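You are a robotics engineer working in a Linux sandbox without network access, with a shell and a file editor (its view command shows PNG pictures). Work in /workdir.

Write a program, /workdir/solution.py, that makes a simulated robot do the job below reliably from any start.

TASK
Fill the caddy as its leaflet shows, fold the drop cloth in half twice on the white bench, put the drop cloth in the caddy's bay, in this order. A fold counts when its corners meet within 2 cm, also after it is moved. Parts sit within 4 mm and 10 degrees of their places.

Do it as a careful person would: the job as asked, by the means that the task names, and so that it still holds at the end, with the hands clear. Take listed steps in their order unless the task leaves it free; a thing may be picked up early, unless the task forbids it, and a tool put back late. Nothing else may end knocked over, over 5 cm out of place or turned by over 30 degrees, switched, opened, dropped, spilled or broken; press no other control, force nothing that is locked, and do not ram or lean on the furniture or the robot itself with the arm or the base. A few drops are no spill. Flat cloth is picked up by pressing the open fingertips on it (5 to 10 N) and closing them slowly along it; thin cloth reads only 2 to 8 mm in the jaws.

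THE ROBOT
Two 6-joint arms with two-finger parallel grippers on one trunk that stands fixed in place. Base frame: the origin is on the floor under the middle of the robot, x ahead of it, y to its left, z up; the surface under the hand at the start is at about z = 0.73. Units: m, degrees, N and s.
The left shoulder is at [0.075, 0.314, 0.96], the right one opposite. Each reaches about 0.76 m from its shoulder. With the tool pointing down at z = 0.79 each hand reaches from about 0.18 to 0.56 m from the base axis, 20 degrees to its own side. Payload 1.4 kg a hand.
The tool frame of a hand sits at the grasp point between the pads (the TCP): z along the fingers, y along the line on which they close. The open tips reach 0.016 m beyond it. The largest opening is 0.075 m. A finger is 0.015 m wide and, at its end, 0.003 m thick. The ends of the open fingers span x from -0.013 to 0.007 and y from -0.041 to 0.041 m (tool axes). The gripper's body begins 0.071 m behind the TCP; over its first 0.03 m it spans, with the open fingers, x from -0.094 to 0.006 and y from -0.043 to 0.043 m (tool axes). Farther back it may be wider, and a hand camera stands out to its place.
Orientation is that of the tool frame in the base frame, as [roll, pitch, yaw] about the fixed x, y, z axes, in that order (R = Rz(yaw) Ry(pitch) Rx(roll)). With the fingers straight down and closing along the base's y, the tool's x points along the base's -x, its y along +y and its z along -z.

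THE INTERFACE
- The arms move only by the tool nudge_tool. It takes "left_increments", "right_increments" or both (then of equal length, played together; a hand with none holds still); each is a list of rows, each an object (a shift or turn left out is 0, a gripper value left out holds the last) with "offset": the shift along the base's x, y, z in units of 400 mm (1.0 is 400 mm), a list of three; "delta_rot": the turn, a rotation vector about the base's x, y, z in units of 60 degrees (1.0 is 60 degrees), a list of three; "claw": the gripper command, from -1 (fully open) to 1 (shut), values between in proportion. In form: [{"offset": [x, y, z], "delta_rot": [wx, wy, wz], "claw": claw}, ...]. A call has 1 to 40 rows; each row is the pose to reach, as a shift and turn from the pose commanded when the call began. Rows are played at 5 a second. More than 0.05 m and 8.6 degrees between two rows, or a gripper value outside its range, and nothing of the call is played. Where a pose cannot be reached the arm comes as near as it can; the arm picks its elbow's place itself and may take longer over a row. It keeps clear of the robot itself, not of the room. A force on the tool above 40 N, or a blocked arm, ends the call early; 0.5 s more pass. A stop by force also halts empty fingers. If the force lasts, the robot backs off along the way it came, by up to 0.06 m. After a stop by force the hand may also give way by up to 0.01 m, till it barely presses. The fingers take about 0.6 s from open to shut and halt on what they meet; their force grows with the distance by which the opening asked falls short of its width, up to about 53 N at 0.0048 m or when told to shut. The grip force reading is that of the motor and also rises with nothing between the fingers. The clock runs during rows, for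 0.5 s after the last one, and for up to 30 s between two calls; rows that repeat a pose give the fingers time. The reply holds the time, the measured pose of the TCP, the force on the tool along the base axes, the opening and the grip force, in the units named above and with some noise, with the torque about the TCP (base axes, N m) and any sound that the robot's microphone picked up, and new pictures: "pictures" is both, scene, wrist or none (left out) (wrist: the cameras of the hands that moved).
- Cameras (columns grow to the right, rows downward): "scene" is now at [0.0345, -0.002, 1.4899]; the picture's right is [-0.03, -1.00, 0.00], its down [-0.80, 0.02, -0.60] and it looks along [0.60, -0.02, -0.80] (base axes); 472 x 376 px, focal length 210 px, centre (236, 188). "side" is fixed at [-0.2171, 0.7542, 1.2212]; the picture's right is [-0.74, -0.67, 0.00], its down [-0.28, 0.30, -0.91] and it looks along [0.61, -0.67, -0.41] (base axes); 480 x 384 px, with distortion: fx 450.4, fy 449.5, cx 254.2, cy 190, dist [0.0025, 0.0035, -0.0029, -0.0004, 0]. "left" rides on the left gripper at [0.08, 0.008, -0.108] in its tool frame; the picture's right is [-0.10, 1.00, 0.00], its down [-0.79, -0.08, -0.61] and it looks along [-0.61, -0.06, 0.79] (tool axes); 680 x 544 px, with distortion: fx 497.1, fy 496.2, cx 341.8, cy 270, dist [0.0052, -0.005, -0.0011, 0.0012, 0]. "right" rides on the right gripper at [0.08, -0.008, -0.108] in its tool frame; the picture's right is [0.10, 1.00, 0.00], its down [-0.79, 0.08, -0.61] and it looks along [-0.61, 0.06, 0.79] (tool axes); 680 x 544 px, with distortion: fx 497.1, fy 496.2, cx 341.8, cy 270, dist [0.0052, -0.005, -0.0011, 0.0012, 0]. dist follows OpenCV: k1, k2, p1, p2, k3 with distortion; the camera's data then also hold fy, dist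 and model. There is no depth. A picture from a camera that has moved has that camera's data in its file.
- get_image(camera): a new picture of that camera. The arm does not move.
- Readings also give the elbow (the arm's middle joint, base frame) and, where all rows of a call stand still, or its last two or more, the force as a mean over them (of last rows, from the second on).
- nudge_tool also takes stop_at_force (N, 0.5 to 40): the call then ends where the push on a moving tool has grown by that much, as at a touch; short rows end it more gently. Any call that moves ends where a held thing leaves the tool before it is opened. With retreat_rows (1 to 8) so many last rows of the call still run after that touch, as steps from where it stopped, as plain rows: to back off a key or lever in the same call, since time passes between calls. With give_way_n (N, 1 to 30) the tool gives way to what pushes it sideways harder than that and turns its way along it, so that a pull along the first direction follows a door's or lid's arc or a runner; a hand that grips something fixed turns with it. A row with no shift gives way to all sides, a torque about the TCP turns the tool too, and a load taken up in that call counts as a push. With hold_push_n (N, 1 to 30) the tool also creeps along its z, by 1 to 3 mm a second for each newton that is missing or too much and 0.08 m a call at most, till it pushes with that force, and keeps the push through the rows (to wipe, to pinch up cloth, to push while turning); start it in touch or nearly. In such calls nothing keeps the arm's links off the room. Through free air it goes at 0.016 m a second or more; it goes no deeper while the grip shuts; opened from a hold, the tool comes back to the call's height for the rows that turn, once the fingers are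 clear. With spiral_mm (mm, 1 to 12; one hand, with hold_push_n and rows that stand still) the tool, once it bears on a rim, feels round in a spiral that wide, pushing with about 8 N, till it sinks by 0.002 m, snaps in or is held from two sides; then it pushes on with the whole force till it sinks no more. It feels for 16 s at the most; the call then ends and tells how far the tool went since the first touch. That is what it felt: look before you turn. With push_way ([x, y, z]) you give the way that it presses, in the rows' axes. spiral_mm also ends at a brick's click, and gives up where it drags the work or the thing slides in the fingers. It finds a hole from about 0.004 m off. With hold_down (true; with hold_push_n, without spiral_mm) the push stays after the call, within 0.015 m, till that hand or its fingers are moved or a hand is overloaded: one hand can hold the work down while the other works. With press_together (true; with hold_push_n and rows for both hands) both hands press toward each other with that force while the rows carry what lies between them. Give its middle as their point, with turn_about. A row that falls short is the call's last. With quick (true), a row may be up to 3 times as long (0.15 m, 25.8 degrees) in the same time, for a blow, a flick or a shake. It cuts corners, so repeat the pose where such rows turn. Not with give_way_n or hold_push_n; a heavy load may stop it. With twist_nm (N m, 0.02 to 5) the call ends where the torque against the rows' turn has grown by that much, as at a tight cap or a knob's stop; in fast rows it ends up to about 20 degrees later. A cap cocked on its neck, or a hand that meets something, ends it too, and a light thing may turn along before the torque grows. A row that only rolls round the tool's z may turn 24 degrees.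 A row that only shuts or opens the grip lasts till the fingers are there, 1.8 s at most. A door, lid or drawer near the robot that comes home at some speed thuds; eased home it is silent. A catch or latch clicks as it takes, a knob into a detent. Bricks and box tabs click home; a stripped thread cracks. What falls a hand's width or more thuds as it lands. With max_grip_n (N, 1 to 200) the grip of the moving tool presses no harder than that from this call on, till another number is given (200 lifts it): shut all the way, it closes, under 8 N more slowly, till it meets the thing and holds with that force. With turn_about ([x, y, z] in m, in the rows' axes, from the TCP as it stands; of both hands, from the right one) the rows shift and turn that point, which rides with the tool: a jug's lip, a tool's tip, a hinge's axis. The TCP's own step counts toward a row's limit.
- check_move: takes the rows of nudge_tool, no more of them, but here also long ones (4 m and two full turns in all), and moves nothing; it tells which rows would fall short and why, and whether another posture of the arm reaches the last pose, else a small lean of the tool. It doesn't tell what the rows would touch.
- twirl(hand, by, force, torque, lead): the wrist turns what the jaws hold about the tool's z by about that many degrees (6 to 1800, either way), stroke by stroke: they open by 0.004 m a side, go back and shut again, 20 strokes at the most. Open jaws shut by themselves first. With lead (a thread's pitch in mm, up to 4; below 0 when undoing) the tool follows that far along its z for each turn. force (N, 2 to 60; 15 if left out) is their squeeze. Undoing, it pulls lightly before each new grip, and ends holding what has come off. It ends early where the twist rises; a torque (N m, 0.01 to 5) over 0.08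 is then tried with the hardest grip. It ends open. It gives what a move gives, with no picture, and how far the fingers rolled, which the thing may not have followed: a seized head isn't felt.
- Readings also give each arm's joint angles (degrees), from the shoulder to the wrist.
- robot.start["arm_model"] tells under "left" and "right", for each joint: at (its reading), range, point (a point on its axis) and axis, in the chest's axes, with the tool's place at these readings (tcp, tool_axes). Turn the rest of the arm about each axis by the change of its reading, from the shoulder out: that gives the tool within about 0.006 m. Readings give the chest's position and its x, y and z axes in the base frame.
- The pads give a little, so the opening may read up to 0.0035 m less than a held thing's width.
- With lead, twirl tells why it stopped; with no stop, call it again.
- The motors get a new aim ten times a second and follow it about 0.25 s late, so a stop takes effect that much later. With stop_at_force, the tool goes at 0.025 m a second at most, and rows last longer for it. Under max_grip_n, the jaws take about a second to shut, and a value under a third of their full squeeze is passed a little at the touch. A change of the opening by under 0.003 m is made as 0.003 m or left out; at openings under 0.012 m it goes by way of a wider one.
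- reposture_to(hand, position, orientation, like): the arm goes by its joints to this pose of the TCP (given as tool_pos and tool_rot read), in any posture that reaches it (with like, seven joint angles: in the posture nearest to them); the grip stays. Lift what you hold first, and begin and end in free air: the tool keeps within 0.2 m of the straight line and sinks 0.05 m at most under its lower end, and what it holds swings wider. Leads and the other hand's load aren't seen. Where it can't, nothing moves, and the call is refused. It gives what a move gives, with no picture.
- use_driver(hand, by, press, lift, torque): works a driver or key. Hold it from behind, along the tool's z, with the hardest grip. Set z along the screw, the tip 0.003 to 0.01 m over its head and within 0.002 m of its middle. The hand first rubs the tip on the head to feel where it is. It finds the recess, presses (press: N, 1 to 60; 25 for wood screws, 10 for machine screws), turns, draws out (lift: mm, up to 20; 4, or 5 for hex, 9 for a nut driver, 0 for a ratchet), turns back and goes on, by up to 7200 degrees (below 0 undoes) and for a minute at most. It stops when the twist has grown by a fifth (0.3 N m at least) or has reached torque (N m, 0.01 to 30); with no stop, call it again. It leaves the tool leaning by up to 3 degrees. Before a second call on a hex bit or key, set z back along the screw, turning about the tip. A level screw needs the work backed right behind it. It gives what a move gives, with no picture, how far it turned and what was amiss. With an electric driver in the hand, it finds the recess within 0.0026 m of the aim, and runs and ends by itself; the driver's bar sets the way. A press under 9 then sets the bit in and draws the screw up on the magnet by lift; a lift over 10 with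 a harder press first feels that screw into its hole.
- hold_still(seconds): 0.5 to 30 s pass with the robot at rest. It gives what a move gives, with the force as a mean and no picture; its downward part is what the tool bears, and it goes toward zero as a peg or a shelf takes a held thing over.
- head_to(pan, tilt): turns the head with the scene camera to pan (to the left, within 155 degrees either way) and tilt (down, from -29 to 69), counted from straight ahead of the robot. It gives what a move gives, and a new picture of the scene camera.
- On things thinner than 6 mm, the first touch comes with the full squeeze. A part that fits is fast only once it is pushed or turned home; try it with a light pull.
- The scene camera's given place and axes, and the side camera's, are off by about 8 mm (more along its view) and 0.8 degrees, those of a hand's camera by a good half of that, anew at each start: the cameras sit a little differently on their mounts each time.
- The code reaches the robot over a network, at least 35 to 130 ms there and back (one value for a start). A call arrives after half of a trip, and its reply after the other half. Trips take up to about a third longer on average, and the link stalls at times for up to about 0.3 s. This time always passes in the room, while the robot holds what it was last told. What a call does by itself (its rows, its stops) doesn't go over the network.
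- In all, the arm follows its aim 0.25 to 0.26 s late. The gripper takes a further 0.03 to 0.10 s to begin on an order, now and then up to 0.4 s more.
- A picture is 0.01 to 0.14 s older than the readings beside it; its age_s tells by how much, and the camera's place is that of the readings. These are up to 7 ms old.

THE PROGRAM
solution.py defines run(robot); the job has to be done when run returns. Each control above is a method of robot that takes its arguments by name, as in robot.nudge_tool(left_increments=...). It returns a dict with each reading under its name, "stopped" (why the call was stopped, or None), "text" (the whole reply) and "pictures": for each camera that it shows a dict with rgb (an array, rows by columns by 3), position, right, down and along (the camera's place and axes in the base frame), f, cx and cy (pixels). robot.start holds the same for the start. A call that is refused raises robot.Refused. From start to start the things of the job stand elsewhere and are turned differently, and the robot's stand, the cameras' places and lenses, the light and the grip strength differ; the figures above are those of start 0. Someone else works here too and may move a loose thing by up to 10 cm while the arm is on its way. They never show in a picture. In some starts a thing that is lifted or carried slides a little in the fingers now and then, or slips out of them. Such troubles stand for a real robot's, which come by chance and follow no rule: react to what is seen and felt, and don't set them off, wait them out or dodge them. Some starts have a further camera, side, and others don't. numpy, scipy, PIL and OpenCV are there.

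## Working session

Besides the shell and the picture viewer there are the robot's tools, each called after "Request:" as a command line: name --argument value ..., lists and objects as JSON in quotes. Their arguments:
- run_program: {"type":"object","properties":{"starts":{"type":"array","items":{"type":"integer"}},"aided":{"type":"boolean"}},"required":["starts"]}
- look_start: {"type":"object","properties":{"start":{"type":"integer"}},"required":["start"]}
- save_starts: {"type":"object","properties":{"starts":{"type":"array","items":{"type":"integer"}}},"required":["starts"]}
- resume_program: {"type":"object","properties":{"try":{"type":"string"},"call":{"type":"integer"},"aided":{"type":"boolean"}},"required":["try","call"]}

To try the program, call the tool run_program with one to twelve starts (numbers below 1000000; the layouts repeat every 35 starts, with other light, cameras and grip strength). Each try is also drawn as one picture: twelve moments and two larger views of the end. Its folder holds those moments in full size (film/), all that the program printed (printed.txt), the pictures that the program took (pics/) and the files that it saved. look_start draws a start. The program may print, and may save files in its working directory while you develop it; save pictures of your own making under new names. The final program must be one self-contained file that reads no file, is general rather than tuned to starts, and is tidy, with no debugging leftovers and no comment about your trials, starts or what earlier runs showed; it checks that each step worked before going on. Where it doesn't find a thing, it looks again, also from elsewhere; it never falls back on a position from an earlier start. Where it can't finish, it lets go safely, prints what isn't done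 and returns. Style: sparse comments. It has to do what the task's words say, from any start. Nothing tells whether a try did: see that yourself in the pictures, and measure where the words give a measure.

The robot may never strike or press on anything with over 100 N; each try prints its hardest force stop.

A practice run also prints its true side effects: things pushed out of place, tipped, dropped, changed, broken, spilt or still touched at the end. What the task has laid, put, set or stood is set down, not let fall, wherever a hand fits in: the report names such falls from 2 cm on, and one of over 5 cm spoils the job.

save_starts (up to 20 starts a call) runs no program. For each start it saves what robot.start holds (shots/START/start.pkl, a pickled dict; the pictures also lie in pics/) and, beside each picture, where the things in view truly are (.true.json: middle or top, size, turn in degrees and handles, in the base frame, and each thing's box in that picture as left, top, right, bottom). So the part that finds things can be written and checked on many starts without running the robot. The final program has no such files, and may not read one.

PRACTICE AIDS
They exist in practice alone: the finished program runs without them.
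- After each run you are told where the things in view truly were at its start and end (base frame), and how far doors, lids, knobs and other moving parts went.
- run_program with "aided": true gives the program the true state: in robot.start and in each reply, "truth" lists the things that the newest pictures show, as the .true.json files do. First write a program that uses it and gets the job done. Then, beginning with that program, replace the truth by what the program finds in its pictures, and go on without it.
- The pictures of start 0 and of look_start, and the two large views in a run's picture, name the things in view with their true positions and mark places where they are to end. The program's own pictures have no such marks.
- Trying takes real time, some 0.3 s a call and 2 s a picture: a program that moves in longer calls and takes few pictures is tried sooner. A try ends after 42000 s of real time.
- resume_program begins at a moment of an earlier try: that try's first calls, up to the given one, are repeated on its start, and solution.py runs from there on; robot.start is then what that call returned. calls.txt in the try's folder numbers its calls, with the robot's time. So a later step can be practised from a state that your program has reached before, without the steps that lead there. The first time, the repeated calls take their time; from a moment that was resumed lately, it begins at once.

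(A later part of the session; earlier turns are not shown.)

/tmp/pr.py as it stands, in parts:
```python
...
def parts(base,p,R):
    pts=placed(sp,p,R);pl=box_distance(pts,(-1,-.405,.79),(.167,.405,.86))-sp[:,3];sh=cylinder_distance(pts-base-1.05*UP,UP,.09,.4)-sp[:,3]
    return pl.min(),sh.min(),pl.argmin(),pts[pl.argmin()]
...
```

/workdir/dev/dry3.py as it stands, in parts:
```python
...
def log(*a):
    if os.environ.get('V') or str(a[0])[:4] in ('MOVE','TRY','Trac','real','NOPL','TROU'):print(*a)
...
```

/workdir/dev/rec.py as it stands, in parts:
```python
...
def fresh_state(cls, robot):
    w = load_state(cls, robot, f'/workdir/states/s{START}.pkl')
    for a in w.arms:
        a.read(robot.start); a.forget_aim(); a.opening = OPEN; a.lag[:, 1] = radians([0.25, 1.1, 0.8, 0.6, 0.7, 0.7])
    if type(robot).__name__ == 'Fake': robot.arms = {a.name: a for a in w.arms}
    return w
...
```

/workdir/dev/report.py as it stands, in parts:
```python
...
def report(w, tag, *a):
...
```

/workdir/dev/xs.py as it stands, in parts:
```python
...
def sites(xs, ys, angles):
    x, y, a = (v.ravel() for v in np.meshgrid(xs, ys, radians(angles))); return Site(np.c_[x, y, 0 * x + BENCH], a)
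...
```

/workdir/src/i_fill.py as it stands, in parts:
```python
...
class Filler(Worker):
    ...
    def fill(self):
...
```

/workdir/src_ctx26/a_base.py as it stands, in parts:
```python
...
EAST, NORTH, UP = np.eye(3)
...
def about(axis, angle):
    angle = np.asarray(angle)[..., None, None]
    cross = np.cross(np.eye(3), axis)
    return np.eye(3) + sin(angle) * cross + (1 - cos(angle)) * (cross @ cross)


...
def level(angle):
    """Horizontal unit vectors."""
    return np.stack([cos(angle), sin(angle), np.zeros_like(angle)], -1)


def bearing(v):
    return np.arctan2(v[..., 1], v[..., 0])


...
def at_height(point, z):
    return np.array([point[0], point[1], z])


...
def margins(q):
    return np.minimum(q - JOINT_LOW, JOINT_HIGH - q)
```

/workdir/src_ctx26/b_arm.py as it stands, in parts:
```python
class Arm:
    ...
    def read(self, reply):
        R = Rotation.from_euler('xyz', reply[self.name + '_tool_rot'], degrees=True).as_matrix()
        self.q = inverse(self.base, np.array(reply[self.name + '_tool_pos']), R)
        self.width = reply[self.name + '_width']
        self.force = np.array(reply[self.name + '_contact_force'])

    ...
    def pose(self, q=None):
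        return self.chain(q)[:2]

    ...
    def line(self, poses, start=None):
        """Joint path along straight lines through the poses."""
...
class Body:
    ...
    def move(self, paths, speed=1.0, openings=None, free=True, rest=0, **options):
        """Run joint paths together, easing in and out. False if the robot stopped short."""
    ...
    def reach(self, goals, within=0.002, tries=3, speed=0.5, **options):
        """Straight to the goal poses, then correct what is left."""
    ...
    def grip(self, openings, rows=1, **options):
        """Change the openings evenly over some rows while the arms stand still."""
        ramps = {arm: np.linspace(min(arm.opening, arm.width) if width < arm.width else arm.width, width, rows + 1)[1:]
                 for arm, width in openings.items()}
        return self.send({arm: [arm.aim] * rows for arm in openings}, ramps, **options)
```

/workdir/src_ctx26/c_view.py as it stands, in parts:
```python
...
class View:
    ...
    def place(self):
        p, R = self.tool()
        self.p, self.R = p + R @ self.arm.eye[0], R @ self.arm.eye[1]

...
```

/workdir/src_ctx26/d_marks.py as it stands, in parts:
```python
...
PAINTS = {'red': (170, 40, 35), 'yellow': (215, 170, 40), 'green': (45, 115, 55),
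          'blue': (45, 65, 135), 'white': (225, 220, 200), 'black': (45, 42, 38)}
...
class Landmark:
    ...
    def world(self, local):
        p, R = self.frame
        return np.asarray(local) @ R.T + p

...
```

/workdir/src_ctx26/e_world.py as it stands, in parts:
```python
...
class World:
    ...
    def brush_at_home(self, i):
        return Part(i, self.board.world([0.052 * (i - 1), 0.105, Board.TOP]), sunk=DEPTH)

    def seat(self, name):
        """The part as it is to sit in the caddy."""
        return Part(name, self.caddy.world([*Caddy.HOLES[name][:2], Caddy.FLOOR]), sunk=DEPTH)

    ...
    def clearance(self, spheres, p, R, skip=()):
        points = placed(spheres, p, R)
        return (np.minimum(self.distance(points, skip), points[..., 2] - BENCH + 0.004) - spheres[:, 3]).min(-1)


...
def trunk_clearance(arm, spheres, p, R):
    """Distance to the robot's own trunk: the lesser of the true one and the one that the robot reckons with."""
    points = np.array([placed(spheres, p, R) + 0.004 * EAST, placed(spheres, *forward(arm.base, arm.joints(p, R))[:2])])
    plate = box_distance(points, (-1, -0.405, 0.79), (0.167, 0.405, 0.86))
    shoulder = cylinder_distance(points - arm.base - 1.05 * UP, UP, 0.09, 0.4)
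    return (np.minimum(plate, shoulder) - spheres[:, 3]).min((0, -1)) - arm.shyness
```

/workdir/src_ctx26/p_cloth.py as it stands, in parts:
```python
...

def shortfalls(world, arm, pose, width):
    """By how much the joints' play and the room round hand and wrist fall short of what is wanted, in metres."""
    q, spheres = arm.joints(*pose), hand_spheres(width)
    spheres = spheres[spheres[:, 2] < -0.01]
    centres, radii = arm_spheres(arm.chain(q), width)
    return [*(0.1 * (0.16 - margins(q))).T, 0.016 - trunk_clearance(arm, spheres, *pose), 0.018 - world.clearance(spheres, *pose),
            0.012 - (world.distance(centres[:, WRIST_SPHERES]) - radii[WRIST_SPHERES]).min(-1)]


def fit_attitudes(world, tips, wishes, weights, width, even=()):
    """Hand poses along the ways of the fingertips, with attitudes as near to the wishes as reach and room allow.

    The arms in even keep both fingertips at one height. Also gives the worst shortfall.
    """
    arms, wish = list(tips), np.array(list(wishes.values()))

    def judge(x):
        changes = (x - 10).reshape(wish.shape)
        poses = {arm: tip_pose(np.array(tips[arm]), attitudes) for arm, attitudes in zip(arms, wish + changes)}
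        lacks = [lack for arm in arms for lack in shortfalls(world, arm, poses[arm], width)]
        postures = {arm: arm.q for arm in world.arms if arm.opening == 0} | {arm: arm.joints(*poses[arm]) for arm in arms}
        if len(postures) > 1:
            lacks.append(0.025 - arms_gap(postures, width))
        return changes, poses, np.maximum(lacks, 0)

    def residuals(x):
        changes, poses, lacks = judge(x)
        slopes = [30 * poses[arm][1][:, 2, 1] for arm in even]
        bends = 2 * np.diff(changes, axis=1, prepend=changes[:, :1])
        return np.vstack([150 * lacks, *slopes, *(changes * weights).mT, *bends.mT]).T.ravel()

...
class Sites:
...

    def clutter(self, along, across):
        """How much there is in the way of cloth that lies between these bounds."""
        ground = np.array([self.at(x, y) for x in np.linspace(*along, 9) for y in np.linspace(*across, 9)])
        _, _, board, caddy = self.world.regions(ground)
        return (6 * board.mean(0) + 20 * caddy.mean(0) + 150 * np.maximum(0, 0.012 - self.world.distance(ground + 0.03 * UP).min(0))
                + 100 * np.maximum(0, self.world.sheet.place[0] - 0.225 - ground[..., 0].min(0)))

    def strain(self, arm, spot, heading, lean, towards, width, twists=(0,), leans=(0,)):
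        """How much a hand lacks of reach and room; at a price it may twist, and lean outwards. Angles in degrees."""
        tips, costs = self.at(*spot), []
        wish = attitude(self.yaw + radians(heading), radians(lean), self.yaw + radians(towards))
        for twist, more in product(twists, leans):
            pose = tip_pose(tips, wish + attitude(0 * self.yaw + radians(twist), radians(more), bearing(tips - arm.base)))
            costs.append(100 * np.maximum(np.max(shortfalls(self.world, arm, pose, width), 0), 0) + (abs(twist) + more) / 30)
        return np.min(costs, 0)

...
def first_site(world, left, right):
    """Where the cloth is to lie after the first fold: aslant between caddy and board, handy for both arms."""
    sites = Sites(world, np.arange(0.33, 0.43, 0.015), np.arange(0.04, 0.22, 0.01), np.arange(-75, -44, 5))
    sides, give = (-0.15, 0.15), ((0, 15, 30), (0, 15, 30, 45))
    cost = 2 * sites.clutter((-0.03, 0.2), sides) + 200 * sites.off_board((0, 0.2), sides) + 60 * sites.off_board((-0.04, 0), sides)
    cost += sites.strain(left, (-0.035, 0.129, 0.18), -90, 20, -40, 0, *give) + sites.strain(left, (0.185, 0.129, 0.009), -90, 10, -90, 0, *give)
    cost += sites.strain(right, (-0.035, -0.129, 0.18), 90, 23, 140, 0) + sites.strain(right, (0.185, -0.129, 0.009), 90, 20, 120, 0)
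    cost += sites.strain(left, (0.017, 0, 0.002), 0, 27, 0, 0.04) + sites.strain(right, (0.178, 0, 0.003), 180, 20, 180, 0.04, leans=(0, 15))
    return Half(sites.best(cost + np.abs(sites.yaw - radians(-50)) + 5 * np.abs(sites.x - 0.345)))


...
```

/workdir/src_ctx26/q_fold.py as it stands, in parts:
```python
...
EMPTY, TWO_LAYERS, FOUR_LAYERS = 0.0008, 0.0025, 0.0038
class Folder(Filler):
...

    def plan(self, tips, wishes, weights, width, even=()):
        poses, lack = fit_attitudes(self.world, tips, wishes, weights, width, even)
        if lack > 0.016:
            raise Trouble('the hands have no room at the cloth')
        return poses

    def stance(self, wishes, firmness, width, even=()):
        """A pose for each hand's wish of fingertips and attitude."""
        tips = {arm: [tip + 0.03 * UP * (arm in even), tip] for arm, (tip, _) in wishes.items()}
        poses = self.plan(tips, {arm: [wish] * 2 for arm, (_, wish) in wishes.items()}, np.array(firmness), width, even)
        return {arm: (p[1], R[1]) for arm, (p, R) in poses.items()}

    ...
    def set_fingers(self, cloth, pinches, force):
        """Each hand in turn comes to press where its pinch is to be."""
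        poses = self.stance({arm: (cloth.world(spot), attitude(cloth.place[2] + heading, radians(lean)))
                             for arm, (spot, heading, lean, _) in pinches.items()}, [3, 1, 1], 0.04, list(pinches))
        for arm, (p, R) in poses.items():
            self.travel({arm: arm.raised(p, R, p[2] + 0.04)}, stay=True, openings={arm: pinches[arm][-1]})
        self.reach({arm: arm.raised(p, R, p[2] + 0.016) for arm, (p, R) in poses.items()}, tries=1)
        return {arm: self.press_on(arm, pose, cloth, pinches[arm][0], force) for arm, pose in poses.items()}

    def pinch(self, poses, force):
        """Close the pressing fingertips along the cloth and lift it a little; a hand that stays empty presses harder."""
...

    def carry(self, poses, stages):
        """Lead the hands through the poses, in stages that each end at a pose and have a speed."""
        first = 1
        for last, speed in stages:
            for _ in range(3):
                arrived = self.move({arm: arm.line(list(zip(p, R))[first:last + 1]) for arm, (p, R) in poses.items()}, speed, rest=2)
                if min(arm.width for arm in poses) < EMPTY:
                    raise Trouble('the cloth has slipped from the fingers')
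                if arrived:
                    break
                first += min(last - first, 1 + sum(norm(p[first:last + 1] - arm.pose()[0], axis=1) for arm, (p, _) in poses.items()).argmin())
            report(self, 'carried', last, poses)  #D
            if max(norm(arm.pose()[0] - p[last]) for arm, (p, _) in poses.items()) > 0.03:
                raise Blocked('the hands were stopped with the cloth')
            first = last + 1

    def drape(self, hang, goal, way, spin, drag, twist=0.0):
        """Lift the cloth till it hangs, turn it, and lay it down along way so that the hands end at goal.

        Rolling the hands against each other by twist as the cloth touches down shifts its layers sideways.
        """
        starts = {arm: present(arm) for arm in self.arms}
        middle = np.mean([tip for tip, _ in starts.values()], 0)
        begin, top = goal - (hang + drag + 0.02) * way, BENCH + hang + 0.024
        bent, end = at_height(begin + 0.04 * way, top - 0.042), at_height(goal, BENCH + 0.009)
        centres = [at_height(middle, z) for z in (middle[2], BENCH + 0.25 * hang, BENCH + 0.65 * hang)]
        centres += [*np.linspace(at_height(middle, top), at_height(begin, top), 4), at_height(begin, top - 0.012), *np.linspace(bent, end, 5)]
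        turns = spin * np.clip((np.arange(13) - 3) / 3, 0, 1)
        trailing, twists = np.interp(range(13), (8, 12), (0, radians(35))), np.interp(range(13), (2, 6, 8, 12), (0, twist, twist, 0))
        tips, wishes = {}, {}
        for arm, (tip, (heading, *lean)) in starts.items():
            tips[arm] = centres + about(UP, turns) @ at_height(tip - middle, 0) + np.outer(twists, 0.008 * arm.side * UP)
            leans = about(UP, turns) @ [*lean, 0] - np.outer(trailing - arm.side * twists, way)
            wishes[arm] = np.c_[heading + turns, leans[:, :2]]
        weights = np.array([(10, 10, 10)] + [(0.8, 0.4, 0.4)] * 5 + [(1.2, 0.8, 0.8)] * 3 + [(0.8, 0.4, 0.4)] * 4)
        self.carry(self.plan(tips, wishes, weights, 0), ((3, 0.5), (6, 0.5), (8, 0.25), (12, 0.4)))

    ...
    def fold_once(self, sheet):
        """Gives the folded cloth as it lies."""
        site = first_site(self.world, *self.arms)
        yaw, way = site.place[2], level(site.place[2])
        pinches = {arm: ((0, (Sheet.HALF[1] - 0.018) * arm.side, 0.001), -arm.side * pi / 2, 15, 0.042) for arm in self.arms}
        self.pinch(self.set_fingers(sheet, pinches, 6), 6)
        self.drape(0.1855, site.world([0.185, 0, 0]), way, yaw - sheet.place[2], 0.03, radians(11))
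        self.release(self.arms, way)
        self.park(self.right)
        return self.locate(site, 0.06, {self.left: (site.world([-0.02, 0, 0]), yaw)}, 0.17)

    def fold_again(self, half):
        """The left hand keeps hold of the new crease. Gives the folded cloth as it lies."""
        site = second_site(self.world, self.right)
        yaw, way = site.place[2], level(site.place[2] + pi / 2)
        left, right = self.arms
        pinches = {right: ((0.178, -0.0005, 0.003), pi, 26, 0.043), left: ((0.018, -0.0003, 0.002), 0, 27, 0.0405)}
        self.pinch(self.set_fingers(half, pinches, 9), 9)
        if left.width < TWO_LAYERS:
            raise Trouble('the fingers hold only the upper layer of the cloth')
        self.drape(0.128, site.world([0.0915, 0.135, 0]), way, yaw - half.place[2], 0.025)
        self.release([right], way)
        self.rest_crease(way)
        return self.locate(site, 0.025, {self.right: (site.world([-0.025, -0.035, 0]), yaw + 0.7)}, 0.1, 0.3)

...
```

```bash
cd /workdir && pkill -f collect.py; ls -la states/; for s in 0 4 6 9 11 14 17 18; do cp runs/035_start$s/state.pkl states/s$s.pkl; done; cat dev/dryc.py dev/fake.py dev/t_sites.py
```

```text
total 72
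drwxr-xr-x  2 agent agent 4096 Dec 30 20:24 .
drwxr-xr-x 18 agent agent 4096 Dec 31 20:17 ..
-rw-r--r--  1 agent agent 3478 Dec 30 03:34 s0.pkl
-rw-r--r--  1 agent agent 3574 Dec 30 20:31 s1.pkl
-rw-r--r--  1 agent agent 3574 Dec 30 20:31 s10.pkl
-rw-r--r--  1 agent agent 3574 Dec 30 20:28 s12.pkl
-rw-r--r--  1 agent agent 3574 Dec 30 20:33 s13.pkl
-rw-r--r--  1 agent agent 3574 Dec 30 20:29 s15.pkl
-rw-r--r--  1 agent agent 3574 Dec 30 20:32 s16.pkl
-rw-r--r--  1 agent agent 3574 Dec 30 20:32 s19.pkl
-rw-r--r--  1 agent agent 3574 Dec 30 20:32 s2.pkl
-rw-r--r--  1 agent agent 3574 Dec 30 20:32 s3.pkl
-rw-r--r--  1 agent agent 3478 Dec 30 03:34 s4.pkl
-rw-r--r--  1 agent agent 3574 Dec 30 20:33 s5.pkl
-rw-r--r--  1 agent agent 3478 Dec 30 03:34 s6.pkl
-rw-r--r--  1 agent agent 3574 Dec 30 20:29 s7.pkl
-rw-r--r--  1 agent agent 3456 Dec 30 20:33 s8.pkl
-rw-r--r--  1 agent agent 3478 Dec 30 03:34 s9.pkl
# dry run of a cloth driver with an ideal robot: dryc.py driver start...
exec(open('/workdir/dev/lib.py').read());exec(open('/workdir/dev/fake.py').read());exec(open('/workdir/dev/rec.py').read())
class Recorder:
    def __new__(c,r):return r
exec(open(f'/workdir/dev/{sys.argv[1]}.py').read())
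Arm.learn=lambda *a:None
follow_landmark=lambda g,*a:g
fit_landmark=lambda g,*a:(g,1.)
find_landmark=lambda g,v,r:(g,1.)
fingertips_on=lambda *a:None
_t=Fake.nudge_tool
def _n(s,**k):
    r=_t(s,**k)
    for h in('left','right'):r[h+'_width']=s.r[h+'_width']=max(.0045,r[h+'_width'])
    return r
Fake.nudge_tool=_n
Worker.picture=lambda s,a:None
def log(*a):
    s=' '.join(map(str,a))
    if os.environ.get('V') or any(k in s for k in ('Trac','real','lean got','bay cost')) or ('GAPS' in s and 'GAPS 0.000' not in s):print(s[-900:] if 'Trac' in s else s[:150])
def note(*a):pass
for START in map(int,sys.argv[2:]):
    print('--',START);run(Fake(START))
# ideal robot for dry runs of a driver: exec after lib.py
class Fake:
    class Refused(Exception): pass
    def __init__(s, start):
        s.start = shot(start); s.r = {k: v for k, v in s.start.items()}; s.t = 0; s.n = 0
        s.pose = {h: (np.array(s.r[h + '_tool_pos']), Rotation.from_euler('xyz', s.r[h + '_tool_rot'], degrees=True).as_matrix()) for h in ('left', 'right')}
        s.truth = {t['name']: t for t in truth(start)}; s.fresh = truth(start)
    def floor(s, h, p, R):
        a = getattr(s, 'arms', {}).get(h)
        if a is None: return 0
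        p, R = a.pose(inverse(a.base, p, R)); return BENCH + .001 - (p + R @ [0, 0, .0145])[2]
    def nudge_tool(s, **k):
        for h in ('left', 'right'):
            rows = k.get(h + '_increments')
            if rows:
                p, R = s.pose[h]; r = rows[-1]; s.pose[h] = p, R = p + .4 * np.array(r['offset']), turn(np.array(r['delta_rot']) * pi / 3) @ R
                s.r[h + '_tool_pos'] = p + UP * max(0, s.floor(h, p, R)); s.r[h + '_tool_rot'] = Rotation.from_matrix(R).as_euler('xyz', degrees=True); s.r[h + '_width'] = max(.003, (1 - r['claw']) / 2 * OPEN); n = len(rows)
        s.t += n * .2 + .6; s.n += 1
        return {**s.r, 'time': s.t, 'stopped': None, 'text': ''}
    def __getattr__(s, name):
        if name.startswith('_'): raise AttributeError(name)
        return lambda **k: {**s.r, 'time': s.t, 'stopped': None, 'text': ''}
exec(open('/workdir/dev/plan_view.py').read().split("if __name__")[0]); exec(open('/workdir/dev/fake.py').read()); exec(open('/workdir/dev/rec.py').read())
ims=[]; log=lambda *a:print(*a,end=" ")
for s in range(20):
    START=s if os.path.exists(f'/workdir/states/s{s}.pkl') and s not in (0,4,6,9) else 1
    w=fresh_state(Folder,Fake(START)); w.world=World(*true_marks(s),w.arms)
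    w.world.parts={n:w.world.seat(n) for n in Caddy.HOLES}
    print("\n",s,end=""); t=time.time(); h=first_site(w.world,*w.arms); t=time.time()-t; print('%.1f'%t,end=''); q=second_site(w.world,w.right)
    R=lambda m,x0,x1,y0,y1:m.world([[x0,y0,0],[x1,y0,0],[x1,y1,0],[x0,y1,0]])
    ims.append(layout(s,[(R(h,0,.199,-.147,.147),(0,0,255)),(R(h,-.04,0,-.147,.147),(150,150,255)),(R(q,0,.199,0,.147),(255,0,0))]))
sheet_of(ims)
```

```bash
cd /workdir
cat > /tmp/sub.py <<'EOF'
def sub(p,*pairs):
    s=open(p).read()
    for a,b in pairs:
        assert s.count(a)==1,(p,a,s.count(a))
        s=s.replace(a,b)
    open(p,'w').write(s)
EOF
python - <<'EOF'
exec(open('/tmp/sub.py').read())
sub('src/p_cloth.py',
("def shortfalls(world, arm, pose, width):","def shortfalls(world, arm, pose, width, pressing=False):"),
("    return [*(0.1 * (0.16 - margins(q))).T, 0.016 - trunk_clearance(arm, spheres, *pose), 0.018 - world.clearance(spheres, *pose),\n",
 "    return [*(0.1 * (0.16 - margins(q))).T, pressing * 0.05 * (-0.85 - q[:, 2]),\n            0.016 - trunk_clearance(arm, spheres, *pose), 0.018 - world.clearance(spheres, *pose),\n"),
("def fit_attitudes(world, tips, wishes, weights, width, even=()):","def fit_attitudes(world, tips, wishes, weights, width, pressing=False, yaw=0.0):"),
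("    The arms in even keep both fingertips at one height. Also gives the worst shortfall.\n",
 "    The weights are for heading, lean along yaw and lean across it. Also gives the worst shortfall.\n"),
("shortfalls(world, arm, poses[arm], width)]","shortfalls(world, arm, poses[arm], width, pressing)]"),
("        slopes = [30 * poses[arm][1][:, 2, 1] for arm in even]\n","        slopes = [30 * pressing * R[:, 2, 1] for _, R in poses.values()]\n"),
("*(changes * weights).mT","*(changes @ about(EAST, yaw) * weights).mT"),
("    def clutter(self, along, across):","    def clutter(self, along, across, front=0.225):"),
("self.world.sheet.place[0] - 0.225 - ground","self.world.sheet.place[0] - front - ground"),
("shortfalls(self.world, arm, pose, width), 0), 0)","shortfalls(self.world, arm, pose, width, spot[2] < 0.005), 0), 0)"),
("2 * sites.clutter((-0.03, 0.2), sides)","2 * sites.clutter((-0.03, 0.2), sides, 0.265)"),
("180, 20, 180, 0.04, leans=(0, 15))","180, 20, 180, 0.04, (0, -15))"),
("np.arange(0.33, 0.43, 0.015)","np.arange(0.3, 0.43, 0.015)"))
sub('src/q_fold.py',
("""    def plan(self, tips, wishes, weights, width, even=()):
        poses, lack = fit_attitudes(self.world, tips, wishes, weights, width, even)
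""","""    def plan(self, *wanted, **options):
        poses, lack = fit_attitudes(self.world, *wanted, **options)
"""),
("def stance(self, wishes, firmness, width, even=()):","def stance(self, wishes, firmness, width, pressing=False):"),
("[tip + 0.03 * UP * (arm in even), tip]","[tip + 0.03 * UP * pressing, tip]"),
("np.array(firmness), width, even)","np.array(firmness), width, pressing)"),
("[3, 1, 1], 0.04, list(pinches))","[3, 1, 1], 0.04, pressing=True)"),
("Rolling the hands against each other by twist as","Letting the right hand trail by twist as"),
("trailing - arm.side * twists, way)","trailing + twists * (arm is self.right), way)"),
("[(1.2, 0.8, 0.8)] * 3","[(1.2, 2.5, 0.6)] * 3"),
("self.plan(tips, wishes, weights, 0)","self.plan(tips, wishes, weights, 0, yaw=bearing(way))"),
("0.03, radians(11))","0.03, radians(12))"),
("(0.018, -0.0003, 0.002)","(0.019, -0.0003, 0.002)"))
EOF
sed -i "s/START=s if .*/START=s/" dev/t_sites.py; OMP_NUM_THREADS=1 python dev/t_sites.py | tr -s ' '
```

```text
 0 GAPS SITE 0.375 0.090 -60 cost 4.75 1.8 GAPS SITE 0.340 -0.045 -7 cost 1.05 
 1 GAPS SITE 0.330 0.040 -55 cost 1.16 1.4 GAPS SITE 0.340 -0.045 -7 cost 1.05 
 2 GAPS SITE 0.330 0.040 -50 cost 1.07 1.4 GAPS SITE 0.355 -0.015 -15 cost 0.95 
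 3 GAPS SITE 0.390 0.060 -75 cost 4.36 1.5 GAPS SITE 0.340 0.000 -15 cost 0.82 
 4 GAPS SITE 0.315 0.080 -60 cost 2.49 1.9 GAPS SITE 0.355 -0.015 -15 cost 0.97 
 5 GAPS SITE 0.315 0.090 -45 cost 0.74 1.9 GAPS SITE 0.355 -0.030 -15 cost 0.95 
 6 GAPS SITE 0.375 0.040 -50 cost 1.77 1.4 GAPS SITE 0.355 0.000 -15 cost 0.95 
 7 GAPS SITE 0.345 0.060 -50 cost 1.01 1.5 GAPS SITE 0.340 0.000 -15 cost 1.01 
 8 GAPS SITE 0.345 0.100 -65 cost 2.78 1.6 GAPS SITE 0.340 -0.045 -7 cost 1.05 
 9 GAPS SITE 0.330 0.060 -50 cost 2.75 1.6 GAPS SITE 0.340 -0.015 -15 cost 0.80 
 10 GAPS SITE 0.360 0.100 -70 cost 3.83 1.6 GAPS SITE 0.355 -0.015 -15 cost 0.95 
 11 GAPS SITE 0.345 0.040 -50 cost 1.00 1.5 GAPS SITE 0.340 -0.045 -7 cost 1.05 
 12 GAPS SITE 0.345 0.070 -50 cost 1.00 1.5 GAPS SITE 0.340 -0.045 -7 cost 1.05 
 13 GAPS SITE 0.360 0.160 -50 cost 3.15 1.9 GAPS SITE 0.340 0.045 -7 cost 1.09 
 14 GAPS SITE 0.375 0.040 -50 cost 1.82 1.5 GAPS SITE 0.340 -0.045 -7 cost 1.05 
 15 GAPS SITE 0.345 0.050 -50 cost 1.00 1.5 GAPS SITE 0.340 0.000 -15 cost 0.95 
 16 GAPS SITE 0.330 0.040 -60 cost 1.58 1.7 GAPS SITE 0.340 -0.045 -7 cost 1.05 
 17 GAPS SITE 0.375 0.130 -55 cost 2.82 1.9 GAPS SITE 0.340 0.000 -15 cost 0.80 
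 18 GAPS SITE 0.375 0.040 -50 cost 1.65 1.6 GAPS SITE 0.340 0.015 -7 cost 0.71 
 19 GAPS SITE 0.345 0.050 -50 cost 1.00 1.9 GAPS SITE 0.340 -0.030 -15 cost 0.80 
```

View /tmp/s.png

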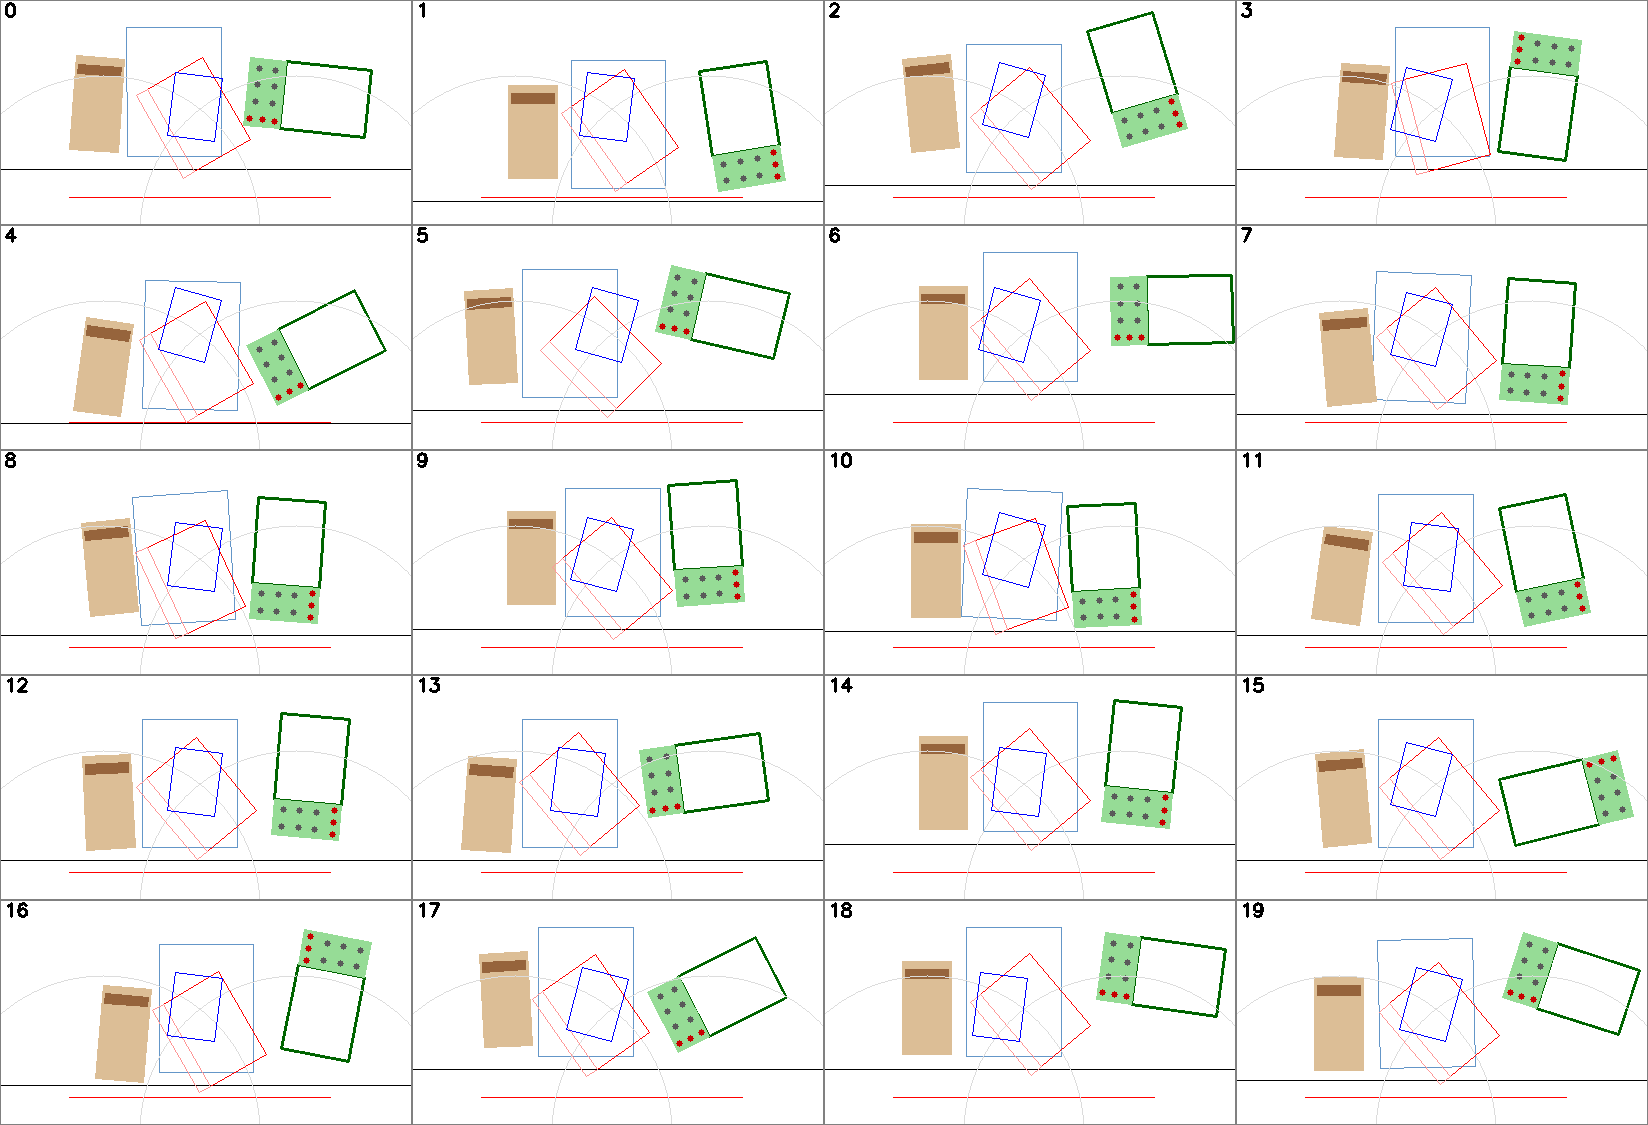

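```bash
cd /workdir && sed -i 's/np.arange(0.04, 0.22, 0.01)/np.arange(0, 0.2, 0.01)/' src/p_cloth.py && sed -i "s/('Trac','real','lean got','bay cost')/('Trac','real','lean got','bay cost','STATE 8')/" dev/dryc.py && A="0 1 2 3 4 5 6 7 8 9" B="10 11 12 13 14 15 16 17 18 19" dev/dc.sh x21
```

```text
-- 0; SITE 0.390 0.100 -65 cost 5.29; STATE 8 [251, -7, 23, -2, 1, 5, 15, 10]; SITE 0.340 -0.045 -7 cost 1.05; 0.004 0/2 4/8 6/11 13/16 | -4/5 -39/24 -33/28 -25/51; STATE 8 [151, 13, 2, 36, 5, -38, -6, -2]; cost 0.77;real 21 sim 179;
-- 1; SITE 0.300 0.000 -50 cost 0.97; STATE 8 [245, -2, 0, 13, -4, 3, 16, 11]; SITE 0.340 -0.045 -7 cost 1.05; STATE 8 [156, 13, -2, 33, 12, -36, 0, -2]; 0.009 ((8), (11)) 5/18 -16/25 -24/33 -51/6; cost 0.64;real 12 sim 167;
-- 2; SITE 0.330 0.030 -50 cost 1.07; STATE 8 [248, -3, 7, 11, -5, 3, 17, 11]; SITE 0.355 -0.015 -15 cost 0.95; STATE 8 [151, 10, -7, 30, 5, -36, 15, -18]; 0.029 ((8), (11)) -3/20 -21/17 -27/24 -31/22; cost 1.49;real 11 sim 170;
-- 3; SITE 0.375 0.070 -70 cost 4.56; STATE 8 [251, -5, 25, 1, -7, 1, 8, 10]; SITE 0.340 0.000 -15 cost 0.82; STATE 8 [147, 11, -7, 31, 7, -33, 12, -12]; cost 0.76;real 8 sim 179;
-- 4; SITE 0.330 0.100 -45 cost 1.63; STATE 8 [246, -4, 10, 7, -3, 4, 16, 10]; SITE 0.355 -0.015 -15 cost 0.97; STATE 8 [150, 10, -7, 26, 5, -36, 14, -17]; cost 0.79;real 9 sim 170;
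-- 5; SITE 0.330 0.090 -45 cost 1.16; STATE 8 [252, 9, 8, 5, -4, 4, 13, 10]; SITE 0.355 -0.030 -15 cost 0.95; STATE 8 [154, 10, -11, 24, 6, -37, 12, -19]; cost 0.79;real 15 sim 170;
-- 6; SITE 0.375 0.020 -55 cost 1.74; STATE 8 [249, -4, 10, 8, -7, 2, 18, 9]; SITE 0.355 0.000 -15 cost 0.95; STATE 8 [151, 12, -11, 30, 6, -31, 9, -9]; 0.004 -11/16 9/17 -6/3 -18/18; cost 0.91;real 12 sim 174;
-- 7; SITE 0.315 0.070 -50 cost 1.15; STATE 8 [248, -3, 8, 6, -5, 4, 15, 10]; SITE 0.340 0.000 -15 cost 1.01; STATE 8 [153, -4, -9, 25, 4, -34, 11, -13]; cost 0.84;real 11 sim 168;
-- 8; SITE 0.360 0.090 -65 cost 2.86; STATE 8 [249, -7, 21, 0, 0, 3, 17, 10]; SITE 0.340 -0.045 -7 cost 1.05; STATE 8 [152, 14, 6, 38, 13, -40, -1, -4]; cost 0.78;real 17 sim 170;
-- 9; SITE 0.330 0.060 -50 cost 2.69; STATE 8 [248, -4, 9, 9, -3, 3, 16, 10]; SITE 0.340 -0.015 -15 cost 0.80; STATE 8 [151, -4, -8, 30, 3, -30, 11, -12]; cost 0.80;real 20 sim 170;
-- 10; SITE 0.345 0.100 -65 cost 3.90; STATE 8 [249, -6, 21, -3, 1, 4, 17, 10]; SITE 0.340 -0.030 -15 cost 0.94; STATE 8 [151, 12, -3, 32, 10, -33, 8, -9]; cost 0.79;real 21 sim 180;
-- 11; SITE 0.345 0.040 -50 cost 1.00; STATE 8 [248, -4, 4, 11, -4, 3, 16, 11]; SITE 0.340 -0.045 -7 cost 1.05; STATE 8 [149, 19, 0, 32, 8, -37, 4, -4]; 0.029 ((8), (11)) 6/16 -14/20 -23/25 -31/22; cost 0.98;real 9 sim 169;
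-- 12; SITE 0.345 0.070 -50 cost 1.00; STATE 8 [248, -4, 9, 9, -3, 2, 17, 11]; SITE 0.340 -0.045 -7 cost 1.05; STATE 8 [152, 13, 0, 37, 9, -41, -5, -4]; cost 0.86;real 10 sim 169;
-- 13; SITE 0.330 0.180 -45 cost 3.29; STATE 8 [249, -5, 15, -6, -1, 4, 25, 8]; SITE 0.340 0.045 -7 cost 1.09; STATE 8 [152, 11, -5, 29, 8, -32, 6, -17]; cost 0.75;real 18 sim 176;
-- 14; SITE 0.375 0.050 -50 cost 1.66; STATE 8 [252, 7, 9, 10, -5, 2, 15, 10]; SITE 0.340 -0.045 -7 cost 1.05; STATE 8 [153, 13, -3, 33, 9, -38, 1, -6]; cost 0.98;real 8 sim 173;
-- 15; SITE 0.345 0.050 -50 cost 1.00; STATE 8 [248, -4, 5, 11, -4, 3, 16, 10]; SITE 0.340 0.000 -15 cost 0.95; STATE 8 [150, 11, -12, 26, 7, -33, 11, -14]; 0.004 -8/17 5/34 0/9 -9/25; cost 0.39;real 9 sim 166;
-- 16; SITE 0.330 0.020 -50 cost 0.95; STATE 8 [250, 8, -1, 14, -4, 3, 14, 10]; SITE 0.340 -0.045 -7 cost 1.05; STATE 8 [150, 20, -2, 34, 10, -37, -2, -5]; cost 0.74;real 13 sim 167;
-- 17; SITE 0.375 0.130 -55 cost 2.95; STATE 8 [251, -7, 22, 1, 2, 2, 23, 11]; SITE 0.340 0.000 -15 cost 0.80; STATE 8 [152, 11, -7, 30, 6, -31, 6, -9]; 0.004 -13/20 5/11 -5/4 -18/18; cost 0.91;real 11 sim 176;
-- 18; SITE 0.360 0.030 -50 cost 1.58; STATE 8 [254, 7, 6, 6, -8, 4, 8, 9]; SITE 0.340 0.015 -7 cost 0.71; STATE 8 [151, 13, -4, 37, 7, -30, 6, -7]; 0.006 ((8), (11)) 7/22 20/26 14/24 11/39; cost 0.85;real 23 sim 174;
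-- 19; SITE 0.330 0.020 -45 cost 0.99; STATE 8 [254, 8, 0, 14, -4, 2, 7, 9]; SITE 0.340 -0.030 -15 cost 0.80; STATE 8 [156, 12, -5, 27, 7, -33, 9, -11]; cost 0.77;real 21 sim 168;
```

```bash
cd /workdir && python - <<'EOF'
exec(open('/tmp/sub.py').read())
sub('src/q_fold.py',
("""        self.pinch(self.set_fingers(half, pinches, 9), 9)
        if left.width < TWO_LAYERS:
""","""        self.pinch(self.set_fingers(half, pinches, 9), 9)
        if left.width < TWO_LAYERS:
            self.shift_grip(left, 0.012 * level(half.place[2]) - 0.003 * UP)
        if left.width < TWO_LAYERS:
"""),
("""    def carry(self, poses, stages):""","""    def shift_grip(self, arm, shift):
        \"\"\"Take the ridge that a pinch has raised a little farther on.\"\"\"
        p, R = arm.pose()
        self.grip({arm: 0.022}, 3)
        self.reach({arm: (p + shift, R)}, speed=0.2)
        self.grip({arm: 0}, 4)
        self.move({arm: arm.line([(p + at_height(shift, 0.002), R)])}, 0.2, rest=1)
        report(self, 'pinched')  #D

    def carry(self, poses, stages):"""))
EOF
ls runs/035_start4; for s in 0 4 6 9 10 11 14 16 17 18; do echo "== $s"; grep -ih "side effect\|pushed\|hardest\|fell\|dropp" runs/035_start$s/*.txt | grep -v "^DROP\|held\|^ " | cut -c1-250 | head -5; done; OMP_NUM_THREADS=1 timeout 500 python dev/dry3.py z1 16 2>&1 | tail -5
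```

```text
calls.pkl
calls.txt
filled.pkl
film
film.png
log.txt
pics
printed.txt
solution.py
state.pkl
== 0
== 4
== 6
== 9
== 10
== 11
== 14
== 16
== 17
== 18
    raise Trouble(f'the {arm.name} camera does not show its landmark')
Trouble: the left camera does not show its landmark

[1, 2, 3, 4] Trouble('the left camera does not show its landmark')
real 41 sim 90
```

```bash
cd /workdir && cat > dev/y9.py <<'EOF'
def run(robot):
    w = fresh_state(Filler, robot); t0 = time.time()
    for i in range(3): w.world.parts[i] = w.world.brush_at_home(i)
    if os.environ.get('BR'):
        for c in PAINTS: w.world.parts[c] = w.world.seat(c); w.world.done.add(c)
    w.refind_caddy = lambda *a: None
    try: w.fill()
    except Exception: log(traceback.format_exc())
    log('real %.0f sim %.0f' % (time.time() - t0, w.reply['time']))
EOF
export OMP_NUM_THREADS=1; (BR=1 timeout 560 python dev/dry3.py y9 16 0 3 5 > /tmp/a.txt 2>&1 &  timeout 560 python dev/dry3.py y9 1 > /tmp/b.txt 2>&1; wait); cat /tmp/a.txt /tmp/b.txt | grep -v "^TRY" | cut -c1-90
```

```text
-- 16
MOVE 2 right pitch 50 worth 0.021 [ 0.6831 -0.3358  0.736 ] t 0
MOVE 1 left pitch 40 worth 0.024 [ 0.33   -0.1875  0.73  ] t 22
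MOVE 1 right pitch 40 worth 0.032 [ 0.6457 -0.3291  0.736 ] t 49
MOVE 0 left pitch 40 worth 0.024 [ 0.33   -0.1875  0.73  ] t 78
MOVE 0 right pitch 40 worth 0.034 [ 0.6083 -0.3225  0.736 ] t 101
real 31 sim 131
-- 0
MOVE 2 left pitch 30 worth 0.029 [ 0.33   -0.0875  0.73  ] t 0
MOVE 2 right pitch 25 worth 0.035 [ 0.4169 -0.1493  0.736 ] t 27
MOVE 1 left pitch 30 worth 0.028 [ 0.33   -0.0875  0.73  ] t 54
MOVE 1 right pitch 40 worth 0.034 [ 0.4127 -0.1871  0.736 ] t 82
MOVE 0 left pitch 30 worth 0.027 [ 0.33   -0.0875  0.73  ] t 110
MOVE 0 right pitch 30 worth 0.033 [ 0.4084 -0.2248  0.736 ] t 138
real 22 sim 168
-- 3
MOVE 2 right pitch 50 worth 0.021 [ 0.6564 -0.2616  0.736 ] t 0
MOVE 1 left pitch 30 worth 0.023 [0.3675 0.1875 0.742 ] t 22
MOVE 1 right pitch 45 worth 0.027 [ 0.6188 -0.2562  0.736 ] t 46
MOVE 0 left pitch 30 worth 0.024 [0.3675 0.1875 0.742 ] t 72
MOVE 0 right pitch 45 worth 0.028 [ 0.5812 -0.2507  0.736 ] t 96
real 32 sim 125
-- 5
MOVE 2 left pitch 25 worth 0.029 [ 0.33 -0.05  0.73] t 0
MOVE 2 right pitch 25 worth 0.035 [ 0.4758 -0.1662  0.736 ] t 28
MOVE 1 left pitch 25 worth 0.027 [ 0.33 -0.05  0.73] t 55
MOVE 1 right pitch 35 worth 0.033 [ 0.4667 -0.2031  0.736 ] t 83
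MOVE 0 left pitch 30 worth 0.027 [ 0.33 -0.05  0.73] t 111
MOVE 0 right pitch 35 worth 0.033 [ 0.4575 -0.24    0.736 ] t 135
real 23 sim 165
-- 1
MOVE red left pitch 25 worth 0.023 [0.33  0.    0.731] t 0
MOVE red right pitch 25 worth 0.029 [ 0.2751 -0.3433  0.736 ] t 26
MOVE yellow left pitch 113 worth 0.012 [0.3124 0.1962 0.757 ] t 56
NOPLAN yellow
MOVE green right pitch 35 worth 0.027 [ 0.2912 -0.4461  0.736 ] t 86
MOVE blue left pitch 25 worth 0.020 [0.33  0.    0.731] t 116
MOVE blue right pitch 25 worth 0.026 [ 0.2237 -0.3514  0.736 ] t 139
NOPLAN white
MOVE black left pitch 25 worth 0.025 [0.33  0.    0.731] t 169
MOVE black right pitch 25 worth 0.031 [ 0.2398 -0.4542  0.736 ] t 193
NOPLAN yellow
MOVE white left pitch -50 worth 0.017 [0.28   0.2125 0.742 ] t 228
MOVE white left pitch 20 worth 0.024 [0.33  0.    0.731] t 254
MOVE white right pitch 25 worth 0.030 [ 0.2318 -0.4028  0.736 ] t 276
NOPLAN yellow
Traceback (most recent call last):
  File "<string>", line 7, in run
  File "/workdir/src/i_fill.py", line 347, in fill
    raise Trouble(f'not in the caddy: {", ".join(missing)}')
Trouble: not in the caddy: the yellow pot

real 77 sim 311
```

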